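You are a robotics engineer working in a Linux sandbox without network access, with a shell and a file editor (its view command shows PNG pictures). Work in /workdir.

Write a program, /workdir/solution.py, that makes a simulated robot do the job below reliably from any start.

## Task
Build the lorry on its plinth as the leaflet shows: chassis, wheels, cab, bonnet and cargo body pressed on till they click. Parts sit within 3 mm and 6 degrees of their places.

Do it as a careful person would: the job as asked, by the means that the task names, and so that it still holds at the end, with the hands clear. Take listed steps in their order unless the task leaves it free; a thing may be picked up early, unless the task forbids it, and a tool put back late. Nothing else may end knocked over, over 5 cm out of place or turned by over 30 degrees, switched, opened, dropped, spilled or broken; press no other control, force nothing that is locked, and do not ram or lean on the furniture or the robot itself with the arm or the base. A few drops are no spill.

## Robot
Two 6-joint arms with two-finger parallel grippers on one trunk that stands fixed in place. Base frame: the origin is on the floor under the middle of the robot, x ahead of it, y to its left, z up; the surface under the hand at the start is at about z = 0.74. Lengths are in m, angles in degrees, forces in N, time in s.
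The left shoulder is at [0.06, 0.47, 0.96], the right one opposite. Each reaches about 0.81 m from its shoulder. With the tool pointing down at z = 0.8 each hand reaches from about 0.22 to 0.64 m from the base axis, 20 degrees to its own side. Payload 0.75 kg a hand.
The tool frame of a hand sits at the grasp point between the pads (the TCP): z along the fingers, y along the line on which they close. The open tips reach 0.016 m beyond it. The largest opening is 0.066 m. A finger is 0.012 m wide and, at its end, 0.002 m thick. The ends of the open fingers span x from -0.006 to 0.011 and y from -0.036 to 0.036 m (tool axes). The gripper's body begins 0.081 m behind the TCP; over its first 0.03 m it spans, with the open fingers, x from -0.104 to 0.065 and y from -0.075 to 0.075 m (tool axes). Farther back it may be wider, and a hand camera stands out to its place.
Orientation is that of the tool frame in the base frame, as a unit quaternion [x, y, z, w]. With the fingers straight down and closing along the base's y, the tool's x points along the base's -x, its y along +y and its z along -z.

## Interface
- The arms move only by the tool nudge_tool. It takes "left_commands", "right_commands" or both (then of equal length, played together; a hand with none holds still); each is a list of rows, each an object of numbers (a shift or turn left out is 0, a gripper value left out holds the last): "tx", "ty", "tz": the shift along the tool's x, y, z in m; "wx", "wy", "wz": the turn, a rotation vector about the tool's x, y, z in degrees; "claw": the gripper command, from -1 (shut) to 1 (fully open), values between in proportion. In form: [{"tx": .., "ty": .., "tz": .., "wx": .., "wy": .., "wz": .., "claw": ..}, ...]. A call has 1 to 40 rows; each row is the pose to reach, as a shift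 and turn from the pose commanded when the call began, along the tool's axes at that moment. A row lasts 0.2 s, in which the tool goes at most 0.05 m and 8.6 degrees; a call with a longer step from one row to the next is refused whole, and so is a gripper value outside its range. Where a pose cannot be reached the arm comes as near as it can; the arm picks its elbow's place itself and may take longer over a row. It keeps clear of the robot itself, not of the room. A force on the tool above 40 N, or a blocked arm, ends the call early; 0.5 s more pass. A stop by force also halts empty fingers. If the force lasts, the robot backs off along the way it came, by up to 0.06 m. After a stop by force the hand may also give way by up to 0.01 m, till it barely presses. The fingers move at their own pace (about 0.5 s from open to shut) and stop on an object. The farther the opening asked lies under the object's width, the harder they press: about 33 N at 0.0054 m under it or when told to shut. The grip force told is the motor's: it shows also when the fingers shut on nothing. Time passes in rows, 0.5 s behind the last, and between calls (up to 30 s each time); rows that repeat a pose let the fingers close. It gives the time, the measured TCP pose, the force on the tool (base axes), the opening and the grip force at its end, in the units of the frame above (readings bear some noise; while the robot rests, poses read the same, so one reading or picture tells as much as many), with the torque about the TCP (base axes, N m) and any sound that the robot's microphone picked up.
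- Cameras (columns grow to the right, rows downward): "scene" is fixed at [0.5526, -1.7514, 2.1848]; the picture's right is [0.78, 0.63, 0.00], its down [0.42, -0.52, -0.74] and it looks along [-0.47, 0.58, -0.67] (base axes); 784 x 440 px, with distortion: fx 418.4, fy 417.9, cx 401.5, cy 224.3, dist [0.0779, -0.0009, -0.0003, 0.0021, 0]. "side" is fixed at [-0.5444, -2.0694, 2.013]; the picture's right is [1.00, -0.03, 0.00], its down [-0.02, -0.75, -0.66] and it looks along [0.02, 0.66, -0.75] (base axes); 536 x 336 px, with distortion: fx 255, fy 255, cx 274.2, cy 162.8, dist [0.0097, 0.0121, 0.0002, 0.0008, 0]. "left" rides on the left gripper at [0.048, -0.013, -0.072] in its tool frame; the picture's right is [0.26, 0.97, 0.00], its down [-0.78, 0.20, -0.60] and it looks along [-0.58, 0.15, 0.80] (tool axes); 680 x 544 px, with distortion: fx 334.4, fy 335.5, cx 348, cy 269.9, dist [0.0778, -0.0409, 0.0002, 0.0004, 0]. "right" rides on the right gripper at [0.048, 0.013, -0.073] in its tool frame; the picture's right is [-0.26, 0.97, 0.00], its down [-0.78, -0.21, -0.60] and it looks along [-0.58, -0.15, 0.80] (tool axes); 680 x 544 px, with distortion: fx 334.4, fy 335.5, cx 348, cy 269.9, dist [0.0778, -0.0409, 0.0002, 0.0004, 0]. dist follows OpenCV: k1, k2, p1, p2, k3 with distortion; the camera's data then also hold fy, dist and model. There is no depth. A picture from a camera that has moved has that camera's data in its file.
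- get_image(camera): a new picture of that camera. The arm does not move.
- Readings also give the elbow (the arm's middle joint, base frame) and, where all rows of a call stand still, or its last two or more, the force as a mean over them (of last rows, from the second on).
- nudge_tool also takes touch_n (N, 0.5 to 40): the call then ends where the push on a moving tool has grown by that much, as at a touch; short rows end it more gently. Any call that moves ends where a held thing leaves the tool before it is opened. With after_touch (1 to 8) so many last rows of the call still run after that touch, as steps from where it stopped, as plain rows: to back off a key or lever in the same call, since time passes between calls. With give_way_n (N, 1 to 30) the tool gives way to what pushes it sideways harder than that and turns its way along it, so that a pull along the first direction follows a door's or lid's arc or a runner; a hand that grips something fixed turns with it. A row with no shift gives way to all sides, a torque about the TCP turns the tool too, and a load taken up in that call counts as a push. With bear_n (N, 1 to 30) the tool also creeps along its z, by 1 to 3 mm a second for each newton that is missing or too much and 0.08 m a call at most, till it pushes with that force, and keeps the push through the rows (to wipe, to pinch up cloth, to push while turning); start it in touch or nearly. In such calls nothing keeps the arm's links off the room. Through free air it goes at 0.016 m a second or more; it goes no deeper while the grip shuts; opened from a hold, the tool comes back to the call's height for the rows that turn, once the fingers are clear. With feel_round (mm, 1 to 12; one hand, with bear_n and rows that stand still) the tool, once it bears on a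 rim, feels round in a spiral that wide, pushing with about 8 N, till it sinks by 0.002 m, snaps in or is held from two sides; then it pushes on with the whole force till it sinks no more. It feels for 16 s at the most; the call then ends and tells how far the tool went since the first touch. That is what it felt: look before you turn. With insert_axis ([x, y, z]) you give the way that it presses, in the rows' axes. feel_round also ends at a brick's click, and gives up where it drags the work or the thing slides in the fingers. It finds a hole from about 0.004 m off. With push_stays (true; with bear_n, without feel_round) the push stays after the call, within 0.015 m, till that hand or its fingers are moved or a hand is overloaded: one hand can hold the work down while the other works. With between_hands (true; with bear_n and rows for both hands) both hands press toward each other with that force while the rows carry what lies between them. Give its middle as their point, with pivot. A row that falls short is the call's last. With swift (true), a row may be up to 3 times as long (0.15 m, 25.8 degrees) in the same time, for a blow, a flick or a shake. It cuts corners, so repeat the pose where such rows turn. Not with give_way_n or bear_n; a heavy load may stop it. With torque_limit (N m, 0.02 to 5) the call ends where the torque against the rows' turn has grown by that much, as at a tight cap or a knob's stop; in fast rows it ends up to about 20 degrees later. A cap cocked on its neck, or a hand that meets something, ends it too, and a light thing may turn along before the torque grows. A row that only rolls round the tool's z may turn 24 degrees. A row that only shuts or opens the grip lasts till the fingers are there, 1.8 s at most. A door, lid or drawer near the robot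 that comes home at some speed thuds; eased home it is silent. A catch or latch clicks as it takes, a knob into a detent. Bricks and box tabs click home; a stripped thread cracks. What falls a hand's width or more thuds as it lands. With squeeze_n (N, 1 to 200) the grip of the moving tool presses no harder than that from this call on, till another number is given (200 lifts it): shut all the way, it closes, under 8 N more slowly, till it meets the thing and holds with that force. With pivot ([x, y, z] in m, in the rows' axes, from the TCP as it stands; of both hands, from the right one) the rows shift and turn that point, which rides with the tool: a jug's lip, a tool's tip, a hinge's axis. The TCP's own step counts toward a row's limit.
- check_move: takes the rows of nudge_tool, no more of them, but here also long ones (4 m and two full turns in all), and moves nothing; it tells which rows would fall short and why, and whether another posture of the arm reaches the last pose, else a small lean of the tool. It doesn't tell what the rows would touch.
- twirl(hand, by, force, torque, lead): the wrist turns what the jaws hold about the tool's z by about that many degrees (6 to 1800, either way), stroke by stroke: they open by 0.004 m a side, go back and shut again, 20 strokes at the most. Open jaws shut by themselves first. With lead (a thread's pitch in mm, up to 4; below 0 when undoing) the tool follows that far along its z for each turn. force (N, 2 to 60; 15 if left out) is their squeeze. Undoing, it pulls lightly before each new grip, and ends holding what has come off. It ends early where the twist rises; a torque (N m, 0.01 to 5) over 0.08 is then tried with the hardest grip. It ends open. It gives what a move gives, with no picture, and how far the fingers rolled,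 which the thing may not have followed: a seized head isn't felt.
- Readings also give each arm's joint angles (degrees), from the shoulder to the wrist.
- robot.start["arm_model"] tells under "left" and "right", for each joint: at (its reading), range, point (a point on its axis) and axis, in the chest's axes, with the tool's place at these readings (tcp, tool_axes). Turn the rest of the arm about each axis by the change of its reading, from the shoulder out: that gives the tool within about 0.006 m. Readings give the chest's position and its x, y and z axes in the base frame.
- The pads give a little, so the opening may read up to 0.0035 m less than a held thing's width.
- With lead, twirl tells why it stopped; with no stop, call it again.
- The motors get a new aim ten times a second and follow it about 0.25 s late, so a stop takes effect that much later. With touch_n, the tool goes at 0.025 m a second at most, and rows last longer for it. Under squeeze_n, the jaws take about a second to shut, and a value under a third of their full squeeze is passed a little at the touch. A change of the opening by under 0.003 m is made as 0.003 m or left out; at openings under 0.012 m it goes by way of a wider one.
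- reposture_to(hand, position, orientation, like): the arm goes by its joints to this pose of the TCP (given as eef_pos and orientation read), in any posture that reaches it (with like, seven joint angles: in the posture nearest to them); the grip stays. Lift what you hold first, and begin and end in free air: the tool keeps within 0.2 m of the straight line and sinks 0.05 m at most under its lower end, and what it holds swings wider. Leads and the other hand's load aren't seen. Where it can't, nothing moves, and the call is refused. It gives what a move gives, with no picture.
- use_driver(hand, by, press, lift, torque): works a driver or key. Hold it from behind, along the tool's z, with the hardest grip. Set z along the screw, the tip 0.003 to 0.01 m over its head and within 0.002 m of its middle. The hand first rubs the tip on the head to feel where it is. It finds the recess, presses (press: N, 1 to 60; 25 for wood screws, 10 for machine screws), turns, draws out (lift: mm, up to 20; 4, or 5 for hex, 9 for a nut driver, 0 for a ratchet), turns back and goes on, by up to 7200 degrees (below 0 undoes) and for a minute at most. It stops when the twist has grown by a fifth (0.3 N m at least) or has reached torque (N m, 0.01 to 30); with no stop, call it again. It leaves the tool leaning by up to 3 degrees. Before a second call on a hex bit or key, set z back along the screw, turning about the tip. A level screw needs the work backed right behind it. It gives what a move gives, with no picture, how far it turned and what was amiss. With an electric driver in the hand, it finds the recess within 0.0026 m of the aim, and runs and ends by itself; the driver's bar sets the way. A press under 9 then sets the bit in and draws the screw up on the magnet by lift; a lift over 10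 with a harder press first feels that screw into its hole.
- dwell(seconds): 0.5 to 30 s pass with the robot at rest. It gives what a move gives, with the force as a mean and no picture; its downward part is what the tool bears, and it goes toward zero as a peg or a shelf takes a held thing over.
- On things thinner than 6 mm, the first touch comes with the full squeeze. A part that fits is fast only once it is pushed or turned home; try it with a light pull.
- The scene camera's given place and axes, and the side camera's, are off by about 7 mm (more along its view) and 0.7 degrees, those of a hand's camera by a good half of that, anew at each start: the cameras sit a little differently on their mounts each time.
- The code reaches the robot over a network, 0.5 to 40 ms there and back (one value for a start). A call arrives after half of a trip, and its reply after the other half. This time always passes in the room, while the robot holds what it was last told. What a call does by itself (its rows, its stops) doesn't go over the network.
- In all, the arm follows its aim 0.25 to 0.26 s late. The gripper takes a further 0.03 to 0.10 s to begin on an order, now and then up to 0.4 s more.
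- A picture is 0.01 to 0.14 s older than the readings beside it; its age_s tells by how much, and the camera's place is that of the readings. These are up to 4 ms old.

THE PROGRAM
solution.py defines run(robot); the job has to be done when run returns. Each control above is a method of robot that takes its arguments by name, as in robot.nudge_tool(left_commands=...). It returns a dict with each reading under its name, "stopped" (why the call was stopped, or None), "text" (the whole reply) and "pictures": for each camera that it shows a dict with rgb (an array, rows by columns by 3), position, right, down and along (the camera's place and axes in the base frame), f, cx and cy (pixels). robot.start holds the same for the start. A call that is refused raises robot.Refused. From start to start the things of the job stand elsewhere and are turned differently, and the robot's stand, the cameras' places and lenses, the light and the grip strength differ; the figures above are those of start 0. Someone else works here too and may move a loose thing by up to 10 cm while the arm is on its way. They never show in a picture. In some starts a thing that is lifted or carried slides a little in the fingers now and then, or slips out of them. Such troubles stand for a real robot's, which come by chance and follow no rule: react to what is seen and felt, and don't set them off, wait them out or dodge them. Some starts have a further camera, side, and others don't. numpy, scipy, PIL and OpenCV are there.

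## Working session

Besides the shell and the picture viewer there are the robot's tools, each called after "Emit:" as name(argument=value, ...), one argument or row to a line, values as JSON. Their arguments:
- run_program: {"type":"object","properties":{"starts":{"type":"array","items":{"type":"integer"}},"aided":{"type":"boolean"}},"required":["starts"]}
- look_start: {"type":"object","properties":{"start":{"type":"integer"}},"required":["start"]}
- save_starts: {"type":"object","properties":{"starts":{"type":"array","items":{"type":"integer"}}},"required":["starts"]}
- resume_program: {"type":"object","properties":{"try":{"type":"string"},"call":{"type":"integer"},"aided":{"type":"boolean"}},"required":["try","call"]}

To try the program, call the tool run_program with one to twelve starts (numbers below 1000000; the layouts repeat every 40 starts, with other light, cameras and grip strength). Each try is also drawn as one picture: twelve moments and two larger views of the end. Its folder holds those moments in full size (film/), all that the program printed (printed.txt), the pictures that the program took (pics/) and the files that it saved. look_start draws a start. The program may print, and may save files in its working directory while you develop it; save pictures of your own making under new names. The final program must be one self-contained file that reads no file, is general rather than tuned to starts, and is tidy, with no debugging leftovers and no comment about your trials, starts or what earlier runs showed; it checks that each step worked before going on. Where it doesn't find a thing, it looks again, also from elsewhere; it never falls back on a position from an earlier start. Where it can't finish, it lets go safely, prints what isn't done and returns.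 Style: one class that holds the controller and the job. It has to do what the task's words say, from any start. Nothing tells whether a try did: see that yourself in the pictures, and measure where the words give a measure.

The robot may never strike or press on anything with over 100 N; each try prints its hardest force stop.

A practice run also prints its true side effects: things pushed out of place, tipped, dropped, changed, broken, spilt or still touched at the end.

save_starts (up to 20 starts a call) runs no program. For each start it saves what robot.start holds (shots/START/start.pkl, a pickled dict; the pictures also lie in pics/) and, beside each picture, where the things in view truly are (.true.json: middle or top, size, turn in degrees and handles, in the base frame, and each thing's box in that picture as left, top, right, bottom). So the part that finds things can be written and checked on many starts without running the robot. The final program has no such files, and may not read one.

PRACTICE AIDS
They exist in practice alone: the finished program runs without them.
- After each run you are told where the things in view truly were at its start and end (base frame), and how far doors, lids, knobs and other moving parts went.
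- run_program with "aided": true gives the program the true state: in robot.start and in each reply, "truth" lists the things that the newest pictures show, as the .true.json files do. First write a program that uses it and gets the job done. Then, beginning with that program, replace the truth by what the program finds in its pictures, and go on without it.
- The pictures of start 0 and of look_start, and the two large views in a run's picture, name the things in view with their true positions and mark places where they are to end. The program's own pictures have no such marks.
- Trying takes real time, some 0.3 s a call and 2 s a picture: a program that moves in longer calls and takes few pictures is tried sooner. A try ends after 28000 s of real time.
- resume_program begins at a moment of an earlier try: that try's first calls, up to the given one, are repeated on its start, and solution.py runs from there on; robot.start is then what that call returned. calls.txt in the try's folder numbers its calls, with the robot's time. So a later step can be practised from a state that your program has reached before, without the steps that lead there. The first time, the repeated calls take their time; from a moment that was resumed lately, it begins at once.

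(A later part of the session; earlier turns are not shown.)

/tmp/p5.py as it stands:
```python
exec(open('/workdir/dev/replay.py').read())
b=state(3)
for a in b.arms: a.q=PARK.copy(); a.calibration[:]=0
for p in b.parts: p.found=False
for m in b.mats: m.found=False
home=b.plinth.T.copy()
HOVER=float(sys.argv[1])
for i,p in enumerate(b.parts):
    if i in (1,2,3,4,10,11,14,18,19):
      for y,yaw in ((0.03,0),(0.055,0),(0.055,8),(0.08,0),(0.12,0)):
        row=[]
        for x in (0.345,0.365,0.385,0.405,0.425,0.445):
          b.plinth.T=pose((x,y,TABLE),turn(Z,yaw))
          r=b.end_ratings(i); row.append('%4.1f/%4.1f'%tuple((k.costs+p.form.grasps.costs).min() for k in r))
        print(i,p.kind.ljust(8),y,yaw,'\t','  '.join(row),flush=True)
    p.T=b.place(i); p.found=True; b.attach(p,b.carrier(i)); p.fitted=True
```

```bash
cd /workdir; kill -- -$(cat /tmp/bash_jobs.1000/56d76f924220/pid) 2>/dev/null; pkill -f p5.py; cat src/g_move.py src/h_plan.py
```

```text
    # ------------------------------------------------------------ moving

    def play(self, tracks):
        """Sends (arm, commanded poses) tracks in step; tells whether they ran to their end."""
        length = max(len(poses) for _, poses in tracks)
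        for begin in range(0, length, 40):
            rows, ends = {}, []
            for arm, poses in tracks:
                poses = [poses[min(k, len(poses) - 1)] for k in range(begin, min(begin + 40, length))]
                shifts = [gap(arm.command, T) * ([1] * 3 + [180 / np.pi] * 3) for T in poses]
                rows[arm.name + '_commands'] = [
                    dict(zip(('tx', 'ty', 'tz', 'wx', 'wy', 'wz'), map(float, v)), claw=arm.claw) for v in shifts]
                ends.append(poses[-1])
            self.read(self.robot.nudge_tool(**rows))
            text, stopped = self.reply['text'], self.reply['stopped']
            for (arm, _), end in zip(tracks, ends):
                arm.command = arm.reading if stopped else end
                arm.adrift |= bool(stopped) or 'out of reach' in text
            if stopped:
                return False
        return True

    def drive(self, tracks):
        """Plays tracks that have to run to their end."""
        if not self.play([(arm, self.bridged(arm.command, poses)) for arm, poses in tracks]):
            raise RuntimeError(self.reply['stopped'])

    def lead(self, arm, q, drift):
        """How far the command has to lead soft joints that drift up (1), down (-1) or not at all."""
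        sag = np.array([[[0, 0.85, 0.2, 0.2, 0.2, 0]], [[0, 0.3, 0.2, 0.2, 0.2, 0]]]) * gravity_load(arm.side, q)
        falling, rising = arm.lag[:, None] - sag
        return (rising + falling) / 2 + drift * (rising - falling) / 2

    def track(self, arm, waypoints, pace, force=np.zeros(3)):
        """Commanded poses that take the readings through the waypoints, and the joints' drift at the end."""
        path = [arm.q]
        for q in waypoints:
            tools = forward(arm.side, np.linspace(path[-1], q, 9)).tool
            strides = np.linalg.norm(np.reshape([gap(A, B) for A, B in zip(tools, tools[1:])], (-1, 2, 3)), axis=2)
            path += list(np.linspace(path[-1], q, int(8 * (strides / [0.032, 0.11]).max() / pace) + 2)[1:])
        drifts = [np.zeros(6)]
        for change in np.diff(path, axis=0):
            drifts.append(np.clip(drifts[-1] + change / 0.1, -1, 1))
        path, drifts = np.array(path[1:] + path[-1:] * 2), np.array(drifts[1:] + drifts[-1:] + drifts[:1])
        commands = path + self.lead(arm, path, drifts) + give(arm.side, path, force, TIP_CORNERS.mean(0))
        return forward(arm.side, commands).tool, drifts[-2]

    @staticmethod
    def bridged(start, poses):
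        """The poses, with others in between wherever a row would be too long."""
        rows = [start]
        for T in poses:
            last, v = rows[-1], gap(rows[-1], T)
            count = int(max(np.linalg.norm(v[:3]) / 0.048, np.linalg.norm(v[3:]) / 0.145)) + 1
            rows += [last @ step(v * k / count) for k in range(1, count + 1)]
        return rows[1:]

    def follow(self, arm, waypoints, pace=1.0, learn=True):
        poses, drift = self.track(arm, waypoints, pace)
        self.drive([(arm, poses)])
        if learn:
            arm.lag += 0.3 * np.clip(waypoints[-1] - arm.q, -0.4, 0.4) * np.array([drift == -1, drift == 1])

    def line(self, arm, T):
        """Waypoints of the straight way to T, as far as the arm reaches."""
        start = self.tool(arm)
        v = gap(start, T)
        count = int(np.linalg.norm(v[:3]) / 0.012) + 1
        q = self.joints(arm, np.array([start @ step(v * k / count) for k in range(1, count + 1)]))
        return list(q[np.cumprod(joint_room(q) > -4) > 0]) or [arm.q]

    def settle(self, arm, T, within=0.0007):
        """Goes straight to a pose nearby, and corrects until the readings agree."""
        for _ in range(4):
            error = gap(self.tool(arm), T)
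            if np.linalg.norm(error[:3]) < within and np.linalg.norm(error[3:]) < within * 12:
                return
            self.follow(arm, self.line(arm, T), 0.4)

    def open_to(self, arm, width):
        arm.claw = float(np.clip(2 * width / FULL_OPENING - 1, -1, 1))
        self.drive([(arm, [arm.command] * 2)])

    def park(self, arm):
        """Takes an arm out of the way; there, an absolute move makes its commanded pose known again."""
        if arm.command is not None and np.abs(arm.q - PARK).max() > 4:
            self.travel(arm, PARK)
        if arm.adrift:
            arm.command, arm.adrift = forward(arm.side, PARK).tool, False
            self.read(self.robot.reposture_to(
                hand=arm.name, position=arm.command[:3, 3].tolist(), like=np.insert(PARK, 2, 0).tolist(),
                orientation=Rotation.from_matrix(arm.command[:3, :3]).as_quat().tolist()))

    def exert(self, arm, T, force, point):
        """Pushes with a point of the tool, so that the tool keeps the pose T for all that its joints give."""
        q = self.joints(arm, T)[None]
        bend = give(arm.side, q, force, point)
        command = forward(arm.side, q + bend + self.lead(arm, q, np.clip(bend / 0.2, -1, 1))).tool[0]
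        self.drive([(arm, [arm.command @ step(gap(arm.command, command) / 2), command, command])])

    def push(self, arm, way, point, forces):
        """Pushes along a way, harder and harder, till it clicks or gives way; level pushes slant down, never up."""
        start, extra, sounds = self.tool(arm), np.zeros(3), self.snaps + self.pops
        slanted = way - Z * 0.25 * (1 + way[2])
        for force in forces:
            shift = self.tool(arm)[:3, 3] - start[:3, 3]
            if self.snaps + self.pops > sounds or np.linalg.norm(shift) > 0.008:
                break
            self.exert(arm, pose(way * (shift @ way)) @ start, slanted * force + extra, point)
            extra = np.clip(extra + 0.6 * np.clip(slanted * force + arm.force, -5, 5), -10, (10, 10, -10 * way[2]))

    def lean(self, arm, degrees):
        """Sets the joints' aims so far from where they would rest."""
        q = arm.q[None]
        way = gap(arm.command, forward(arm.side, q + self.lead(arm, q, 0) + degrees).tool[0])
        shares = np.linspace(0, 1, int(np.linalg.norm(way[:3]) / 0.012) + 2)[1:]
        self.drive([(arm, [arm.command @ step(way * share) for share in shares])])

    def relax(self, arm, force=np.zeros(3)):
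        self.lean(arm, give(arm.side, arm.q, force, PINCH_POINT))

    def band(self, arm):
        """The middle and the half width of the leads within which an arm's joints stick."""
        middle, edge = self.lead(arm, np.array([arm.q] * 2), np.c_[0:2])
        return middle, 0.85 * (edge - middle)

    def steer(self, arm, point, wanted, bias):
        """The plain shift of the command that makes the sticking joints move a point as wanted, and their changes."""
        rates, (middle, half) = point_rates(arm.side, arm.q, point), self.band(arm)
        lead, shift = np.clip(joints_for(arm.side, arm.command) - arm.q - middle - bias, -half, half), np.zeros(3)
        for reach in (0.002, 0.001, 0.0005, 0.0002):
            shifts = shift + reach * self.scatter
            leads = lead + shifts @ np.linalg.inv(rates)[:, :3].T
            changes = leads - (1 - CREEPING) * np.clip(leads, -half, half)
            errors = (changes @ rates.T - np.r_[wanted, 0, 0, 0]) * np.repeat([1, 0.04], 3)
            k = ((errors ** 2).sum(1) + 0.01 * (shifts ** 2).sum(1)).argmin()
            shift = shifts[k]
        return shift, changes[k]

    def creep(self, arm, T, point, way, entry):
        """Edges a point of the tool along a way to where it is at T; where it catches, from entry on, it circles."""
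        heading = np.linalg.solve(point_rates(arm.side, arm.q, point), np.r_[way, 0, 0, 0])
        self.lean(arm, self.band(arm)[1] * np.clip(heading * 0.03, -0.8, 0.8))
        across, bias, offset, mark, stuck, free = np.linalg.svd(way[None])[2][1:], 0.0, 0.0, np.inf, 0, 0.0
        for _ in range(160):
            error, q = apply(T, point) - apply(self.tool(arm), point), arm.q
            left, lead, stuck = error @ way, (arm.command - arm.reading)[:3, 3] @ way, stuck + 1
            aside, clear, inside = error - way * left, left > entry + 0.002, left < entry - 0.003
            if left < mark - 0.0007:
                offset = -aside if stuck > 9 and not clear else offset
                free = lead if left > entry or mark > 1 else min(lead, free + 0.001)
                mark, stuck = left, 0
            angle = np.sqrt(5.5 * max(stuck - 7, 0)) * (not clear)
            self.trace(left, aside, (lead - free) * 1000, -arm.force @ way, stuck)
            if left < -0.001 or left < 0.0015 and stuck > 3 or angle > 15 or stuck > 15 and (clear or not entry):
                break
            aside = aside + offset + np.array([np.cos(angle), np.sin(angle)]) @ across * angle * 0.00013
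            ahead = 0.0014 if inside else 0.001 * np.clip(1.5 - np.linalg.norm(aside) / 0.001, 0.4, 1)
            shift, changes = self.steer(arm, point, aside * (0.25 if inside else 0.5) + way * ahead, bias)
            excess = lead + shift @ way - free - (0.007 if clear or inside else 0.003) - 0.0001 * stuck
            self.drive([(arm, [pose(shift - way * max(excess, 0)) @ arm.command])])
            bias = np.clip(bias + 0.3 * (changes - arm.q + q), -0.4, 0.4)
        self.drive([(arm, [pose(way * min(free - lead, 0)) @ arm.command])])

    # ------------------------------------------------------------ keeping clear

    def limbs(self, arm, q=None):
        """An arm's fingers, hand and forearm as obstacles."""
        q = arm.q if q is None else q
        chain = forward(arm.side, q + self.misreading(arm, q))
        along = Rotation.align_vectors([chain.points[3] - chain.points[2]], [Z])[0].as_matrix()
        return self.fingers(chain.tool, arm.width) + [
            (self.forms['hand'], chain.tool), (self.forms['forearm'], pose(chain.points[2], along))]

    def obstacles(self, but=()):
        return self.furniture + [self.platform] + self.items(but)

    def hand_balls(self, width):
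        """The hand as balls in the tool's axes; they grow with the distance from the fingertips."""
        finger = self.finger_skin + Y * width / 2
        points = np.vstack([finger, finger * [1, -1, 1], self.hand_skin])
        return points, np.interp(-points[:, 2], [0.0, 0.04, 0.1], [0, 0.002, 0.006])

    def room(self, arm, q, width, items, limit=0.008, load=None):
        """The least gap between the items and an arm, with the body that it holds, at each of many readings."""
        chain = forward(arm.side, q + self.misreading(arm, q))
        points, radii = self.hand_balls(width)
        if load:
            extra = apply(load.T, load.form.points[load.form.lottery < 0.25])
            points, radii = np.vstack([points, extra]), np.r_[radii, np.zeros(len(extra))]
        forearms = pose(chain.points[:, 2], chain.axes[:, 3, :, None] * -arm.side * Z)
        return np.minimum(clearance(items, chain.tool, points, radii, limit),
                          clearance(items, forearms, np.linspace(0 * Z, FOREARM * Z, 8), 0.04, limit))

    def route(self, arm, q):
        """Waypoints of the lowest clear way to a reading, with the hand drawn back at its ends if need be; or none."""
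        items, options = self.obstacles([arm.held]) + self.limbs(self.other(arm)), []
        for backs in ((0, 0), (0, 0.07), (0.07, 0), (0.07, 0.07)):
            ends = [self.joints(arm, self.tool(arm, end) @ pose(-Z * back)) if back else end
                    for end, back in zip((arm.q, q), backs)]
            if any(back and joint_room(end) < -3 for end, back in zip(ends, backs)):
                continue
            for height in (0, 0.05, 0.1, 0.16, 0.22):
                top = self.tool(arm, np.array(ends))[:, 2, 3].max() + height
                route = [arm.q, ends[0]] + [self.raised(arm, end, top) for end in ends if height] + [ends[1], q]
                route = route[:1] + [b for a, b in zip(route, route[1:]) if a is not b]
                path = np.vstack([np.linspace(a, b, int(np.abs(b - a).max() / 1.5) + 2) for a, b in zip(route, route[1:])])
                gaps = self.room(arm, path, arm.width, items, 0.025, arm.held)
                tips = self.tool(arm, path)[:, :3, 3]
                wanted = np.minimum(*[gaps[k] - 0.002 + 0.15 * np.linalg.norm(tips - tips[k], axis=1) for k in (0, -1)])
                if gaps.min() > min(gaps[0], gaps[-1], 0.002) - 0.001:
                    options.append(((gaps - np.minimum(wanted, 0.024)).min(), route))
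                    if options[-1][0] > 0:
                        break
            if options:
                return max(options, key=lambda option: option[0])[1][1:]
        return []

    def travel(self, arm, q):
        """Goes a clear way to a reading; if there is none, by way of the parking place or with the other arm parked."""
        route = self.route(arm, q)
        if not route:
            mover = self.other(arm) if q is PARK else arm
            self.follow(mover, self.route(mover, PARK) or self.fail('no clear way'))
        self.follow(arm, route or self.route(arm, q) or self.fail('no clear way'))

    def raised(self, arm, q, level):
        """A reading with the tool above where it is at q: straight up as far as it reaches, then from the shoulder."""
        T = self.tool(arm, q)
        for share in (1, 0.7, 0.4, 0):
            higher = self.joints(arm, pose(Z * share * (level - T[2, 3])) @ T)
            if joint_room(higher) > -3 and np.abs(higher - q).max() < 50:
                break
        reach = np.hypot(T[0, 3] - 0.06, T[1, 3] - 0.47 * arm.side)
        return higher - np.eye(6)[1] * np.degrees((1 - share) * (level - T[2, 3]) / reach)

    def face(self, arm, target, sights, turned=0.0, avoid=()):
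        """Makes the camera look at a point, by the cheapest sight that the arm can take; tells whether it could."""
        lens, tools, costs = arm.mount @ pose(rotation=turn(X, 16)), [], []
        for direction, distance, cost in sights:
            rolls = Rotation.align_vectors([direction], [Z])[0].as_matrix() @ about(Z, np.arange(0, 360, 15))
            tools += list(pose(target - direction * distance, rolls) @ inverse(lens))
            costs += [cost] * len(rolls)
        q = self.joints(arm, np.array(tools))
        costs = costs + 0.7 * np.abs(q[:, 3]) + 0.5 * np.abs(q[:, 5] - turned) + 1e4 * (joint_room(q) < 4)
        items = self.obstacles([arm.held]) + self.limbs(self.other(arm)) + list(avoid)
        for some in np.array_split(np.argsort(costs)[:(costs < 1e4).sum()], 20):
            clear = some[self.room(arm, q[some], arm.width, items, 0.03, arm.held) > 0.029] if len(some) else some
            route = self.route(arm, q[clear[0]]) if len(clear) else []
            if route:
                self.follow(arm, route)
                return True
< truncated 19 characters >e

    def watch(self, holder, carrier, T):
        """Brings the free hand to where it sees a part go onto its carrier at T; returns the arms that see it."""
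        arm, body, spot = self.other(holder), holder.held, (T @ holder.held.T)[:3, 3]
        marks = [apply(self.where(thing), thing.form.points) for thing in (body, carrier)]
        marks = [points[np.argsort(np.linalg.norm(points - spot, axis=1) * self.random.random(len(points)))[:120]]
                 for points in marks]
        items, own = self.items() + self.limbs(holder), unit(spot - (T @ holder.mount)[:3, 3])
        directions = [turn(Z, heading) @ turn(Y, dip) @ X for heading in range(0, 360, 20) for dip in (22, 36, 50)]
        merits = []
        for direction in directions:
            eye = spot - direction * 0.2
            shown = [(cast(items, eye, unit(points - eye)).t > np.linalg.norm(points - eye, axis=1) - 0.001).mean()
                     for points in marks]
            merits.append(np.sqrt(np.prod(np.add(shown, 0.01))) * (0.3 + np.linalg.norm(np.cross(direction, own))))
        sights = [(direction, distance, 300 * (1 - merit / max(merits)) + 900 * distance)
                  for direction, merit in zip(directions, merits) for distance in (0.17, 0.21, 0.26, 0.32)]
        ahead = [limb for back in (0, HOVER) for limb in self.limbs(holder, self.joints(holder, T @ pose(-Z * back)))]
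        self.open_to(arm, FULL_OPENING)
        return [holder, arm] if self.face(arm, spot, sights, avoid=ahead) else [holder]

    def back_off(self, arm):
        """Draws the hand back along its fingers or upward, whichever is clearer."""
        T, items = self.tool(arm), self.obstacles([arm.held])
        ways = [self.line(arm, pose(way * HOVER) @ T) for way in (-T[:3, 2], unit(Z - T[:3, 2]), Z)]
        gaps = [self.room(arm, np.array(way), arm.width, items, 0.002, arm.held).min() + 1e-4 * len(way) for way in ways]
        self.follow(arm, ways[int(np.argmax(gaps))], 0.3, learn=False)

    # ------------------------------------------------------------ choosing grasps

    def grasps(self, kind):
        """All tool poses, in a part's axes, that pinch it and touch it nowhere else."""
        form, rows = self.forms[kind], []
        for point, axis, width, cost in PINCHES[kind]:
            along = X if axis is Z else -Z
            turns = about(axis, np.arange(0, 360, 7.5)) @ np.array([np.cross(axis, along), axis, along]).T
            turns = np.concatenate([turns, turns @ turn(Z, 180)])
            tools, width = pose(np.array(point) / 1000 - turns @ PINCH_POINT, turns), width / 1000
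            for opening, back in ((width + 0.002, 0), (width + 0.009, 0), (width + 0.009, 0.012), (width + 0.009, 0.025)):
                points, radii = self.hand_balls(min(opening, FULL_OPENING))
                tools = tools[clearance([(form, np.eye(4))], tools, points - Z * back, radii / 2, 0.001) > 0]
            rows += [(T, width, cost) for T in tools]
        tools, widths, costs = map(np.array, zip(*rows))
        spins = np.arange(0, 360, 15 if kind in ROUND else 180 if kind in REVERSIBLE else 360)
        return Record(tools=tools, widths=widths, costs=costs, twins=pose(rotation=about(Z, spins)))

    def awkwardness(self, arm, tools, lift):
        """A cost for each of many grasping poses, from the joints' limits, the tool's slant and the table."""
        costs = np.full(tools.shape[:-2], np.inf)
        wrist = tools[..., :3, 3] - tools[..., :3, 2] * HAND - [0.06, 0.47 * arm.side, 0.96]
        above = (tools[..., 2, 2] < 0.2) & (np.linalg.norm(wrist, axis=-1) < UPPER_ARM + FOREARM)
        above[above] = tools[above][:, 2, 3] + (tools[above][:, 2, :3] @ self.hand_corners.T).min(-1) > TABLE
        tools = tools[above]
        q = joints_for(arm.side, np.stack([tools, pose(lift) @ tools, tools @ pose(-Z * HOVER)])) - np.degrees(arm.calibration[:6])
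        margins = np.minimum(q - JOINT_LOW, JOINT_HIGH - q).min(0)
        strain = (np.exp(-np.maximum(margins, 0) / [8, 8, 18, 15, 10, 10]) * [1, 1, 2, 1, 1.5, 1]).sum(-1)
        costs[above] = np.where(margins.min(-1) > 0, strain + 2 * (1 + tools[:, 2, 2]), np.inf)
        return costs

    def ratings(self, arm, body, T, lift, play):
        """For each grasp of a part posed at T: its cost, and the like-looking turn of the part that it needs."""
        grasps, items = body.form.grasps, self.obstacles([body])
        tools = T @ grasps.twins @ grasps.tools[:, None]
        costs, checked = self.awkwardness(arm, tools, lift), np.zeros(tools.shape[:2], bool)
        rows = np.arange(len(costs))
        for _ in range(6):
            twin = costs.argmin(1)
            due = np.isfinite(costs[rows, twin]) & ~checked[rows, twin]
            for width in set(grasps.widths[due]):
                k = np.flatnonzero(due & (grasps.widths == width))
                at = tools[k, twin[k]]
                way = np.stack([at, pose(lift / 3) @ at] + [at @ pose(-Z * back) for back in (0.015, 0.03, HOVER)], 1)
                gaps = self.room(arm, self.joints(arm, way.reshape(-1, 4, 4)), opening_for(width, play), items, 0.006)
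                gaps = gaps.reshape(len(k), -1).min(1)
                costs[k, twin[k]] += np.where(gaps > 0, 3 * (1 - gaps / 0.006) ** 2, np.inf)
                checked[k, twin[k]] = True
        costs[~checked] = np.inf
        return Record(costs=costs.min(1), twins=grasps.twins[costs.argmin(1)])

    def grasp(self, body, arm, k, start, end, cost):
        """One of a part's grasps, with the like-looking turns in which the part is taken up and put down."""
        grasps = body.form.grasps
        return Record(arm=arm, tool=grasps.tools[k], width=grasps.widths[k], start=start, end=end, cost=cost,
                      stop=None, onward=None)

    def best_grasp(self, body, starts, ends):
        """The cheapest grasp of either arm, given both arms' ratings at the start and at the end."""
        totals = np.array([start.costs + end.costs for start, end in zip(starts, ends)])
        totals += body.form.grasps.costs + body.shunned
        a, k = np.unravel_index(totals.argmin(), totals.shape)
        return self.grasp(body, self.arms[a], k, starts[a].twins[k], ends[a].twins[k], totals[a, k])

    def both_ratings(self, body, T, lift, play):
        return [self.ratings(arm, body, T, lift, play) for arm in self.arms]

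    def free_spots(self, body):
        """A few level places, well within an arm's reach, with room to set a part down."""
        grid, radius = pixel_grid((0.28, -0.56), (0.6, 0.6), 0.02), body.form.size / 2
        levels = np.array([self.ground(grid + way * radius * 0.8) for way in unit(pixel_grid((-1, -1), (2, 2), 1))])
        points = np.c_[grid, levels[0] + 0.017]
        others = [(other.form, self.where(other)) for other in self.parts if other.found and other is not body]
        stands = [(self.forms[arm.name + ' stands'], mat.T) for arm, mat in zip(self.arms, self.mats)]
        gaps = clearance(others + stands, pose(points), np.zeros((1, 3)), radius, 0.05)
        inside = np.abs(grid[:, 0] - self.table[1][0, 3]) < 0.17 - radius
        good = (np.ptp(levels, axis=0) == 0) & (levels[0] < TABLE + 0.01) & (gaps > 0.004) & inside
        spots, reaches = [], [np.linalg.norm(grid - [0.06, 0.47 * arm.side], axis=1) for arm in self.arms]
        for stretch in (np.maximum(*reaches) * 3, *np.abs(np.subtract(reaches, 0.4))):
            worth = np.where(good, gaps - 0.25 * stretch, -np.inf)
            for _ in range(3):
                if np.isfinite(worth.max()):
                    spots.append(points[worth.argmax()] - Z * 0.017)
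                    worth[np.linalg.norm(grid - spots[-1][:2], axis=1) < 0.06] = -np.inf
        return spots

    def stops(self, body):
        """Poses in which a part can be set down on the table."""
        form, poses = body.form, []
        for R, height in form.rests:
            turns = about(Z, np.arange(0, 360, 360 if body.kind in ROUND and abs(R[2, 2]) > 0.9 else 15)) @ R
            poses += [T for spot in self.free_spots(body) for T in pose(spot + Z * height, turns) @ pose(-centre(form))]
        if not poses:
            raise RuntimeError('no room on the table')
        return np.array(poses)

    def crowding(self, first, width, seconds, widths):
        """A cost for each of many grasps of a second hand, from how near it comes to a first one on the same part."""
        items, gaps = self.fingers(first, width + 0.003) + [(self.forms['hand'], first)], np.zeros(len(seconds))
        for other in set(widths):
            k = np.flatnonzero((widths == other) & (seconds[:, :3, 2] @ first[:3, 2] < 0.4))
            gaps[k] = clearance(items, seconds[k], *self.hand_balls(other + 0.003), 0.008)
        return np.where(gaps > 0.002, 4 * (1 - gaps / 0.008) ** 2, np.inf)

    def meeting(self, body, giver, first, second):
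        """The cost and the giver's pose of the best place in the air where a part passes from one grasp to another."""
        taker, across, items = self.other(giver), inverse(first) @ second, self.obstacles([body])
        tools, costs = giver.offers
        costs = costs + self.awkwardness(taker, tools @ across, 0 * Z)
        costs += 1.5 * (np.abs(tools[:, 1, 3] - self.plinth.T[1, 3]) < 0.1)
        order = np.argsort(costs)[:min(np.isfinite(costs).sum(), 200)]
        if not len(order):
            return np.inf, None
        tools, load = tools[order], Record(T=inverse(first), form=body.form)
        gaps = [self.room(arm, self.joints(arm, T @ pose(-Z * back)), 0.04, items, 0.025, held)
                for arm, T, held in ((giver, tools, load), (taker, tools @ across, None)) for back in (0, HOVER)]
        costs = np.where(np.min(gaps, 0) > 0.02, costs[order], np.inf)
        return costs.min(), tools[costs.argmin()]

    def relay(self, body, starts, ends):
        """The cheapest way to a part's goal on which it passes from hand to hand, once or twice."""
        grasps = body.form.grasps
        own, twins = grasps.costs + body.shunned, grasps.twins[::1 + 2 * (body.kind in ROUND)]
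        firsts, lasts = (np.array([rating.costs + own for rating in both]) for both in (starts, ends))
        ks = np.unique(np.concatenate([shortlist(grasps.tools, costs, 22) for costs in [*firsts, *lasts]]
                                      + [shortlist(grasps.tools, own + 3 * self.random.random(len(own)), 30)]))
        seconds, widths = (twins @ grasps.tools[ks, None]).reshape(-1, 4, 4), np.repeat(grasps.widths[ks], len(twins))
        links = np.array([self.crowding(grasps.tools[k], grasps.widths[k], seconds, widths) for k in ks])
        links = np.array([links.reshape(len(ks), len(ks), -1) + HANDOVER_COST] * 2)
        firsts, lasts, checked, best = firsts[:, ks], lasts[:, ks], set(), Record(cost=np.inf)
        for _ in range(24):
            passes, chains = links.min(3), []
            for a in (0, 1):
                once = firsts[a, :, None] + passes[a]
                for totals in (once + lasts[1 - a], (once + own[ks])[..., None] + passes[1 - a] + lasts[a]):
                    chains.append((totals.min(), a, np.unravel_index(totals.argmin(), totals.shape)))
            cost, a, chain = min(chains)
            if cost >= best.cost:
                break
            hops = [((a + n) % 2, i, j, links[(a + n) % 2, i, j].argmin())
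                    for n, (i, j) in enumerate(zip(chain, chain[1:]))]
            for b, i, j, t in set(hops) - checked:
                extra = self.meeting(body, self.arms[b], grasps.tools[ks[i]], twins[t] @ grasps.tools[ks[j]])[0]
                extra = max(extra - EASY_MEETING, 0)
                links[b, i, j, t] += extra
                cost += extra
                checked.add((b, i, j, t))
            if cost < best.cost:
                best = last = self.grasp(body, self.arms[a], ks[chain[0]], starts[a].twins[ks[chain[0]]], None, cost)
                for b, _, j, t in hops:
                    last.onward = self.grasp(body, self.arms[1 - b], ks[j], twins[t], ends[1 - b].twins[ks[j]], 0)
                    last = last.onward
        return best

    def plan(self, body, starts, ends):
        """The grasp that takes a part to its goal: directly, by way of the other hand, or by way of the table."""
        grasps, best = body.form.grasps, self.best_grasp(body, starts, ends)
        if best.cost > REGRASP_COST:
            best = min(best, self.relay(body, starts, ends), key=lambda grasp: grasp.cost)
        if best.cost < REGRASP_COST:
            return best
        stops, tools = self.stops(body), grasps.twins[::1 + 2 * (body.kind in ROUND)] @ grasps.tools[:, None]
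        at = [np.array([self.awkwardness(arm, stop @ tools, Z * LIFT).min(1) for stop in stops]) + grasps.costs
              for arm in self.arms]
        first, second = (np.min([(a + rating.costs).min(1) for a, rating in zip(at, both)], 0) for both in (starts, ends))
        detour = 40 - 10 * stops[:, 2, 2]
        totals = first + np.minimum(second, detour)
        for k in np.argsort(totals)[:10]:
            if totals[k] + REGRASP_COST / 2 >= best.cost:
                break
            drops, picks = (self.both_ratings(body, stops[k], Z * LIFT, play) for play in (DROP_PLAY, PICK_PLAY))
            option = self.best_grasp(body, starts, drops)
            option.cost += min(self.best_grasp(body, picks, ends).cost, detour[k]) + REGRASP_COST / 2
            if option.cost < best.cost:
                best, best.stop = option, stops[k]
        return best

    def fingertip_pose(self, arm, point, normal, carried=(), shift=np.eye(4)):
        """The cost and the pose of the best way to put the shut fingertips to a surface that then moves by a shift."""
        corners = TIP_CORNERS @ np.swapaxes(self.pokes, 1, 2)
        weights = np.exp(((corners @ normal).min(1, keepdims=True) - corners @ normal) / 0.0005)
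        tools = pose(point - np.einsum('nk,nki->ni', weights, corners) / weights.sum(1)[:, None], self.pokes)
        costs = np.maximum(*[self.awkwardness(arm, T @ tools, Z * LIFT) for T in (np.eye(4), shift)])
        costs += 1.5 * (1 + tools[:, :3, 2] @ normal)
        order = np.argsort(costs)[:min(np.isfinite(costs).sum(), 300)]
        if not len(order):
            return np.inf, None
        tools, costs = tools[order], costs[order]
        checks = [(pose(normal * 0.004), self.obstacles(), 0.004), (np.eye(4), self.limbs(self.other(arm)), 0.04),
                  (pose(normal * 0.006 + Z * 0.015), self.obstacles(), 0.006),
                  (pose(normal * 0.006 + Z * LIFT), self.obstacles(), 0.006)]
        if carried:
            checks += [(step(gap(np.eye(4), shift) * share), self.obstacles(carried), 0.003) for share in (0.3, 0.6, 1)]
        for T, items, limit in checks:
            gaps = self.room(arm, self.joints(arm, T @ tools), 0.0, items, limit)
            costs += np.where(gaps > 0.3 * limit, 3 * (1 - gaps / limit) ** 2, np.inf)
        return costs.min(), tools[costs.argmin()]
```

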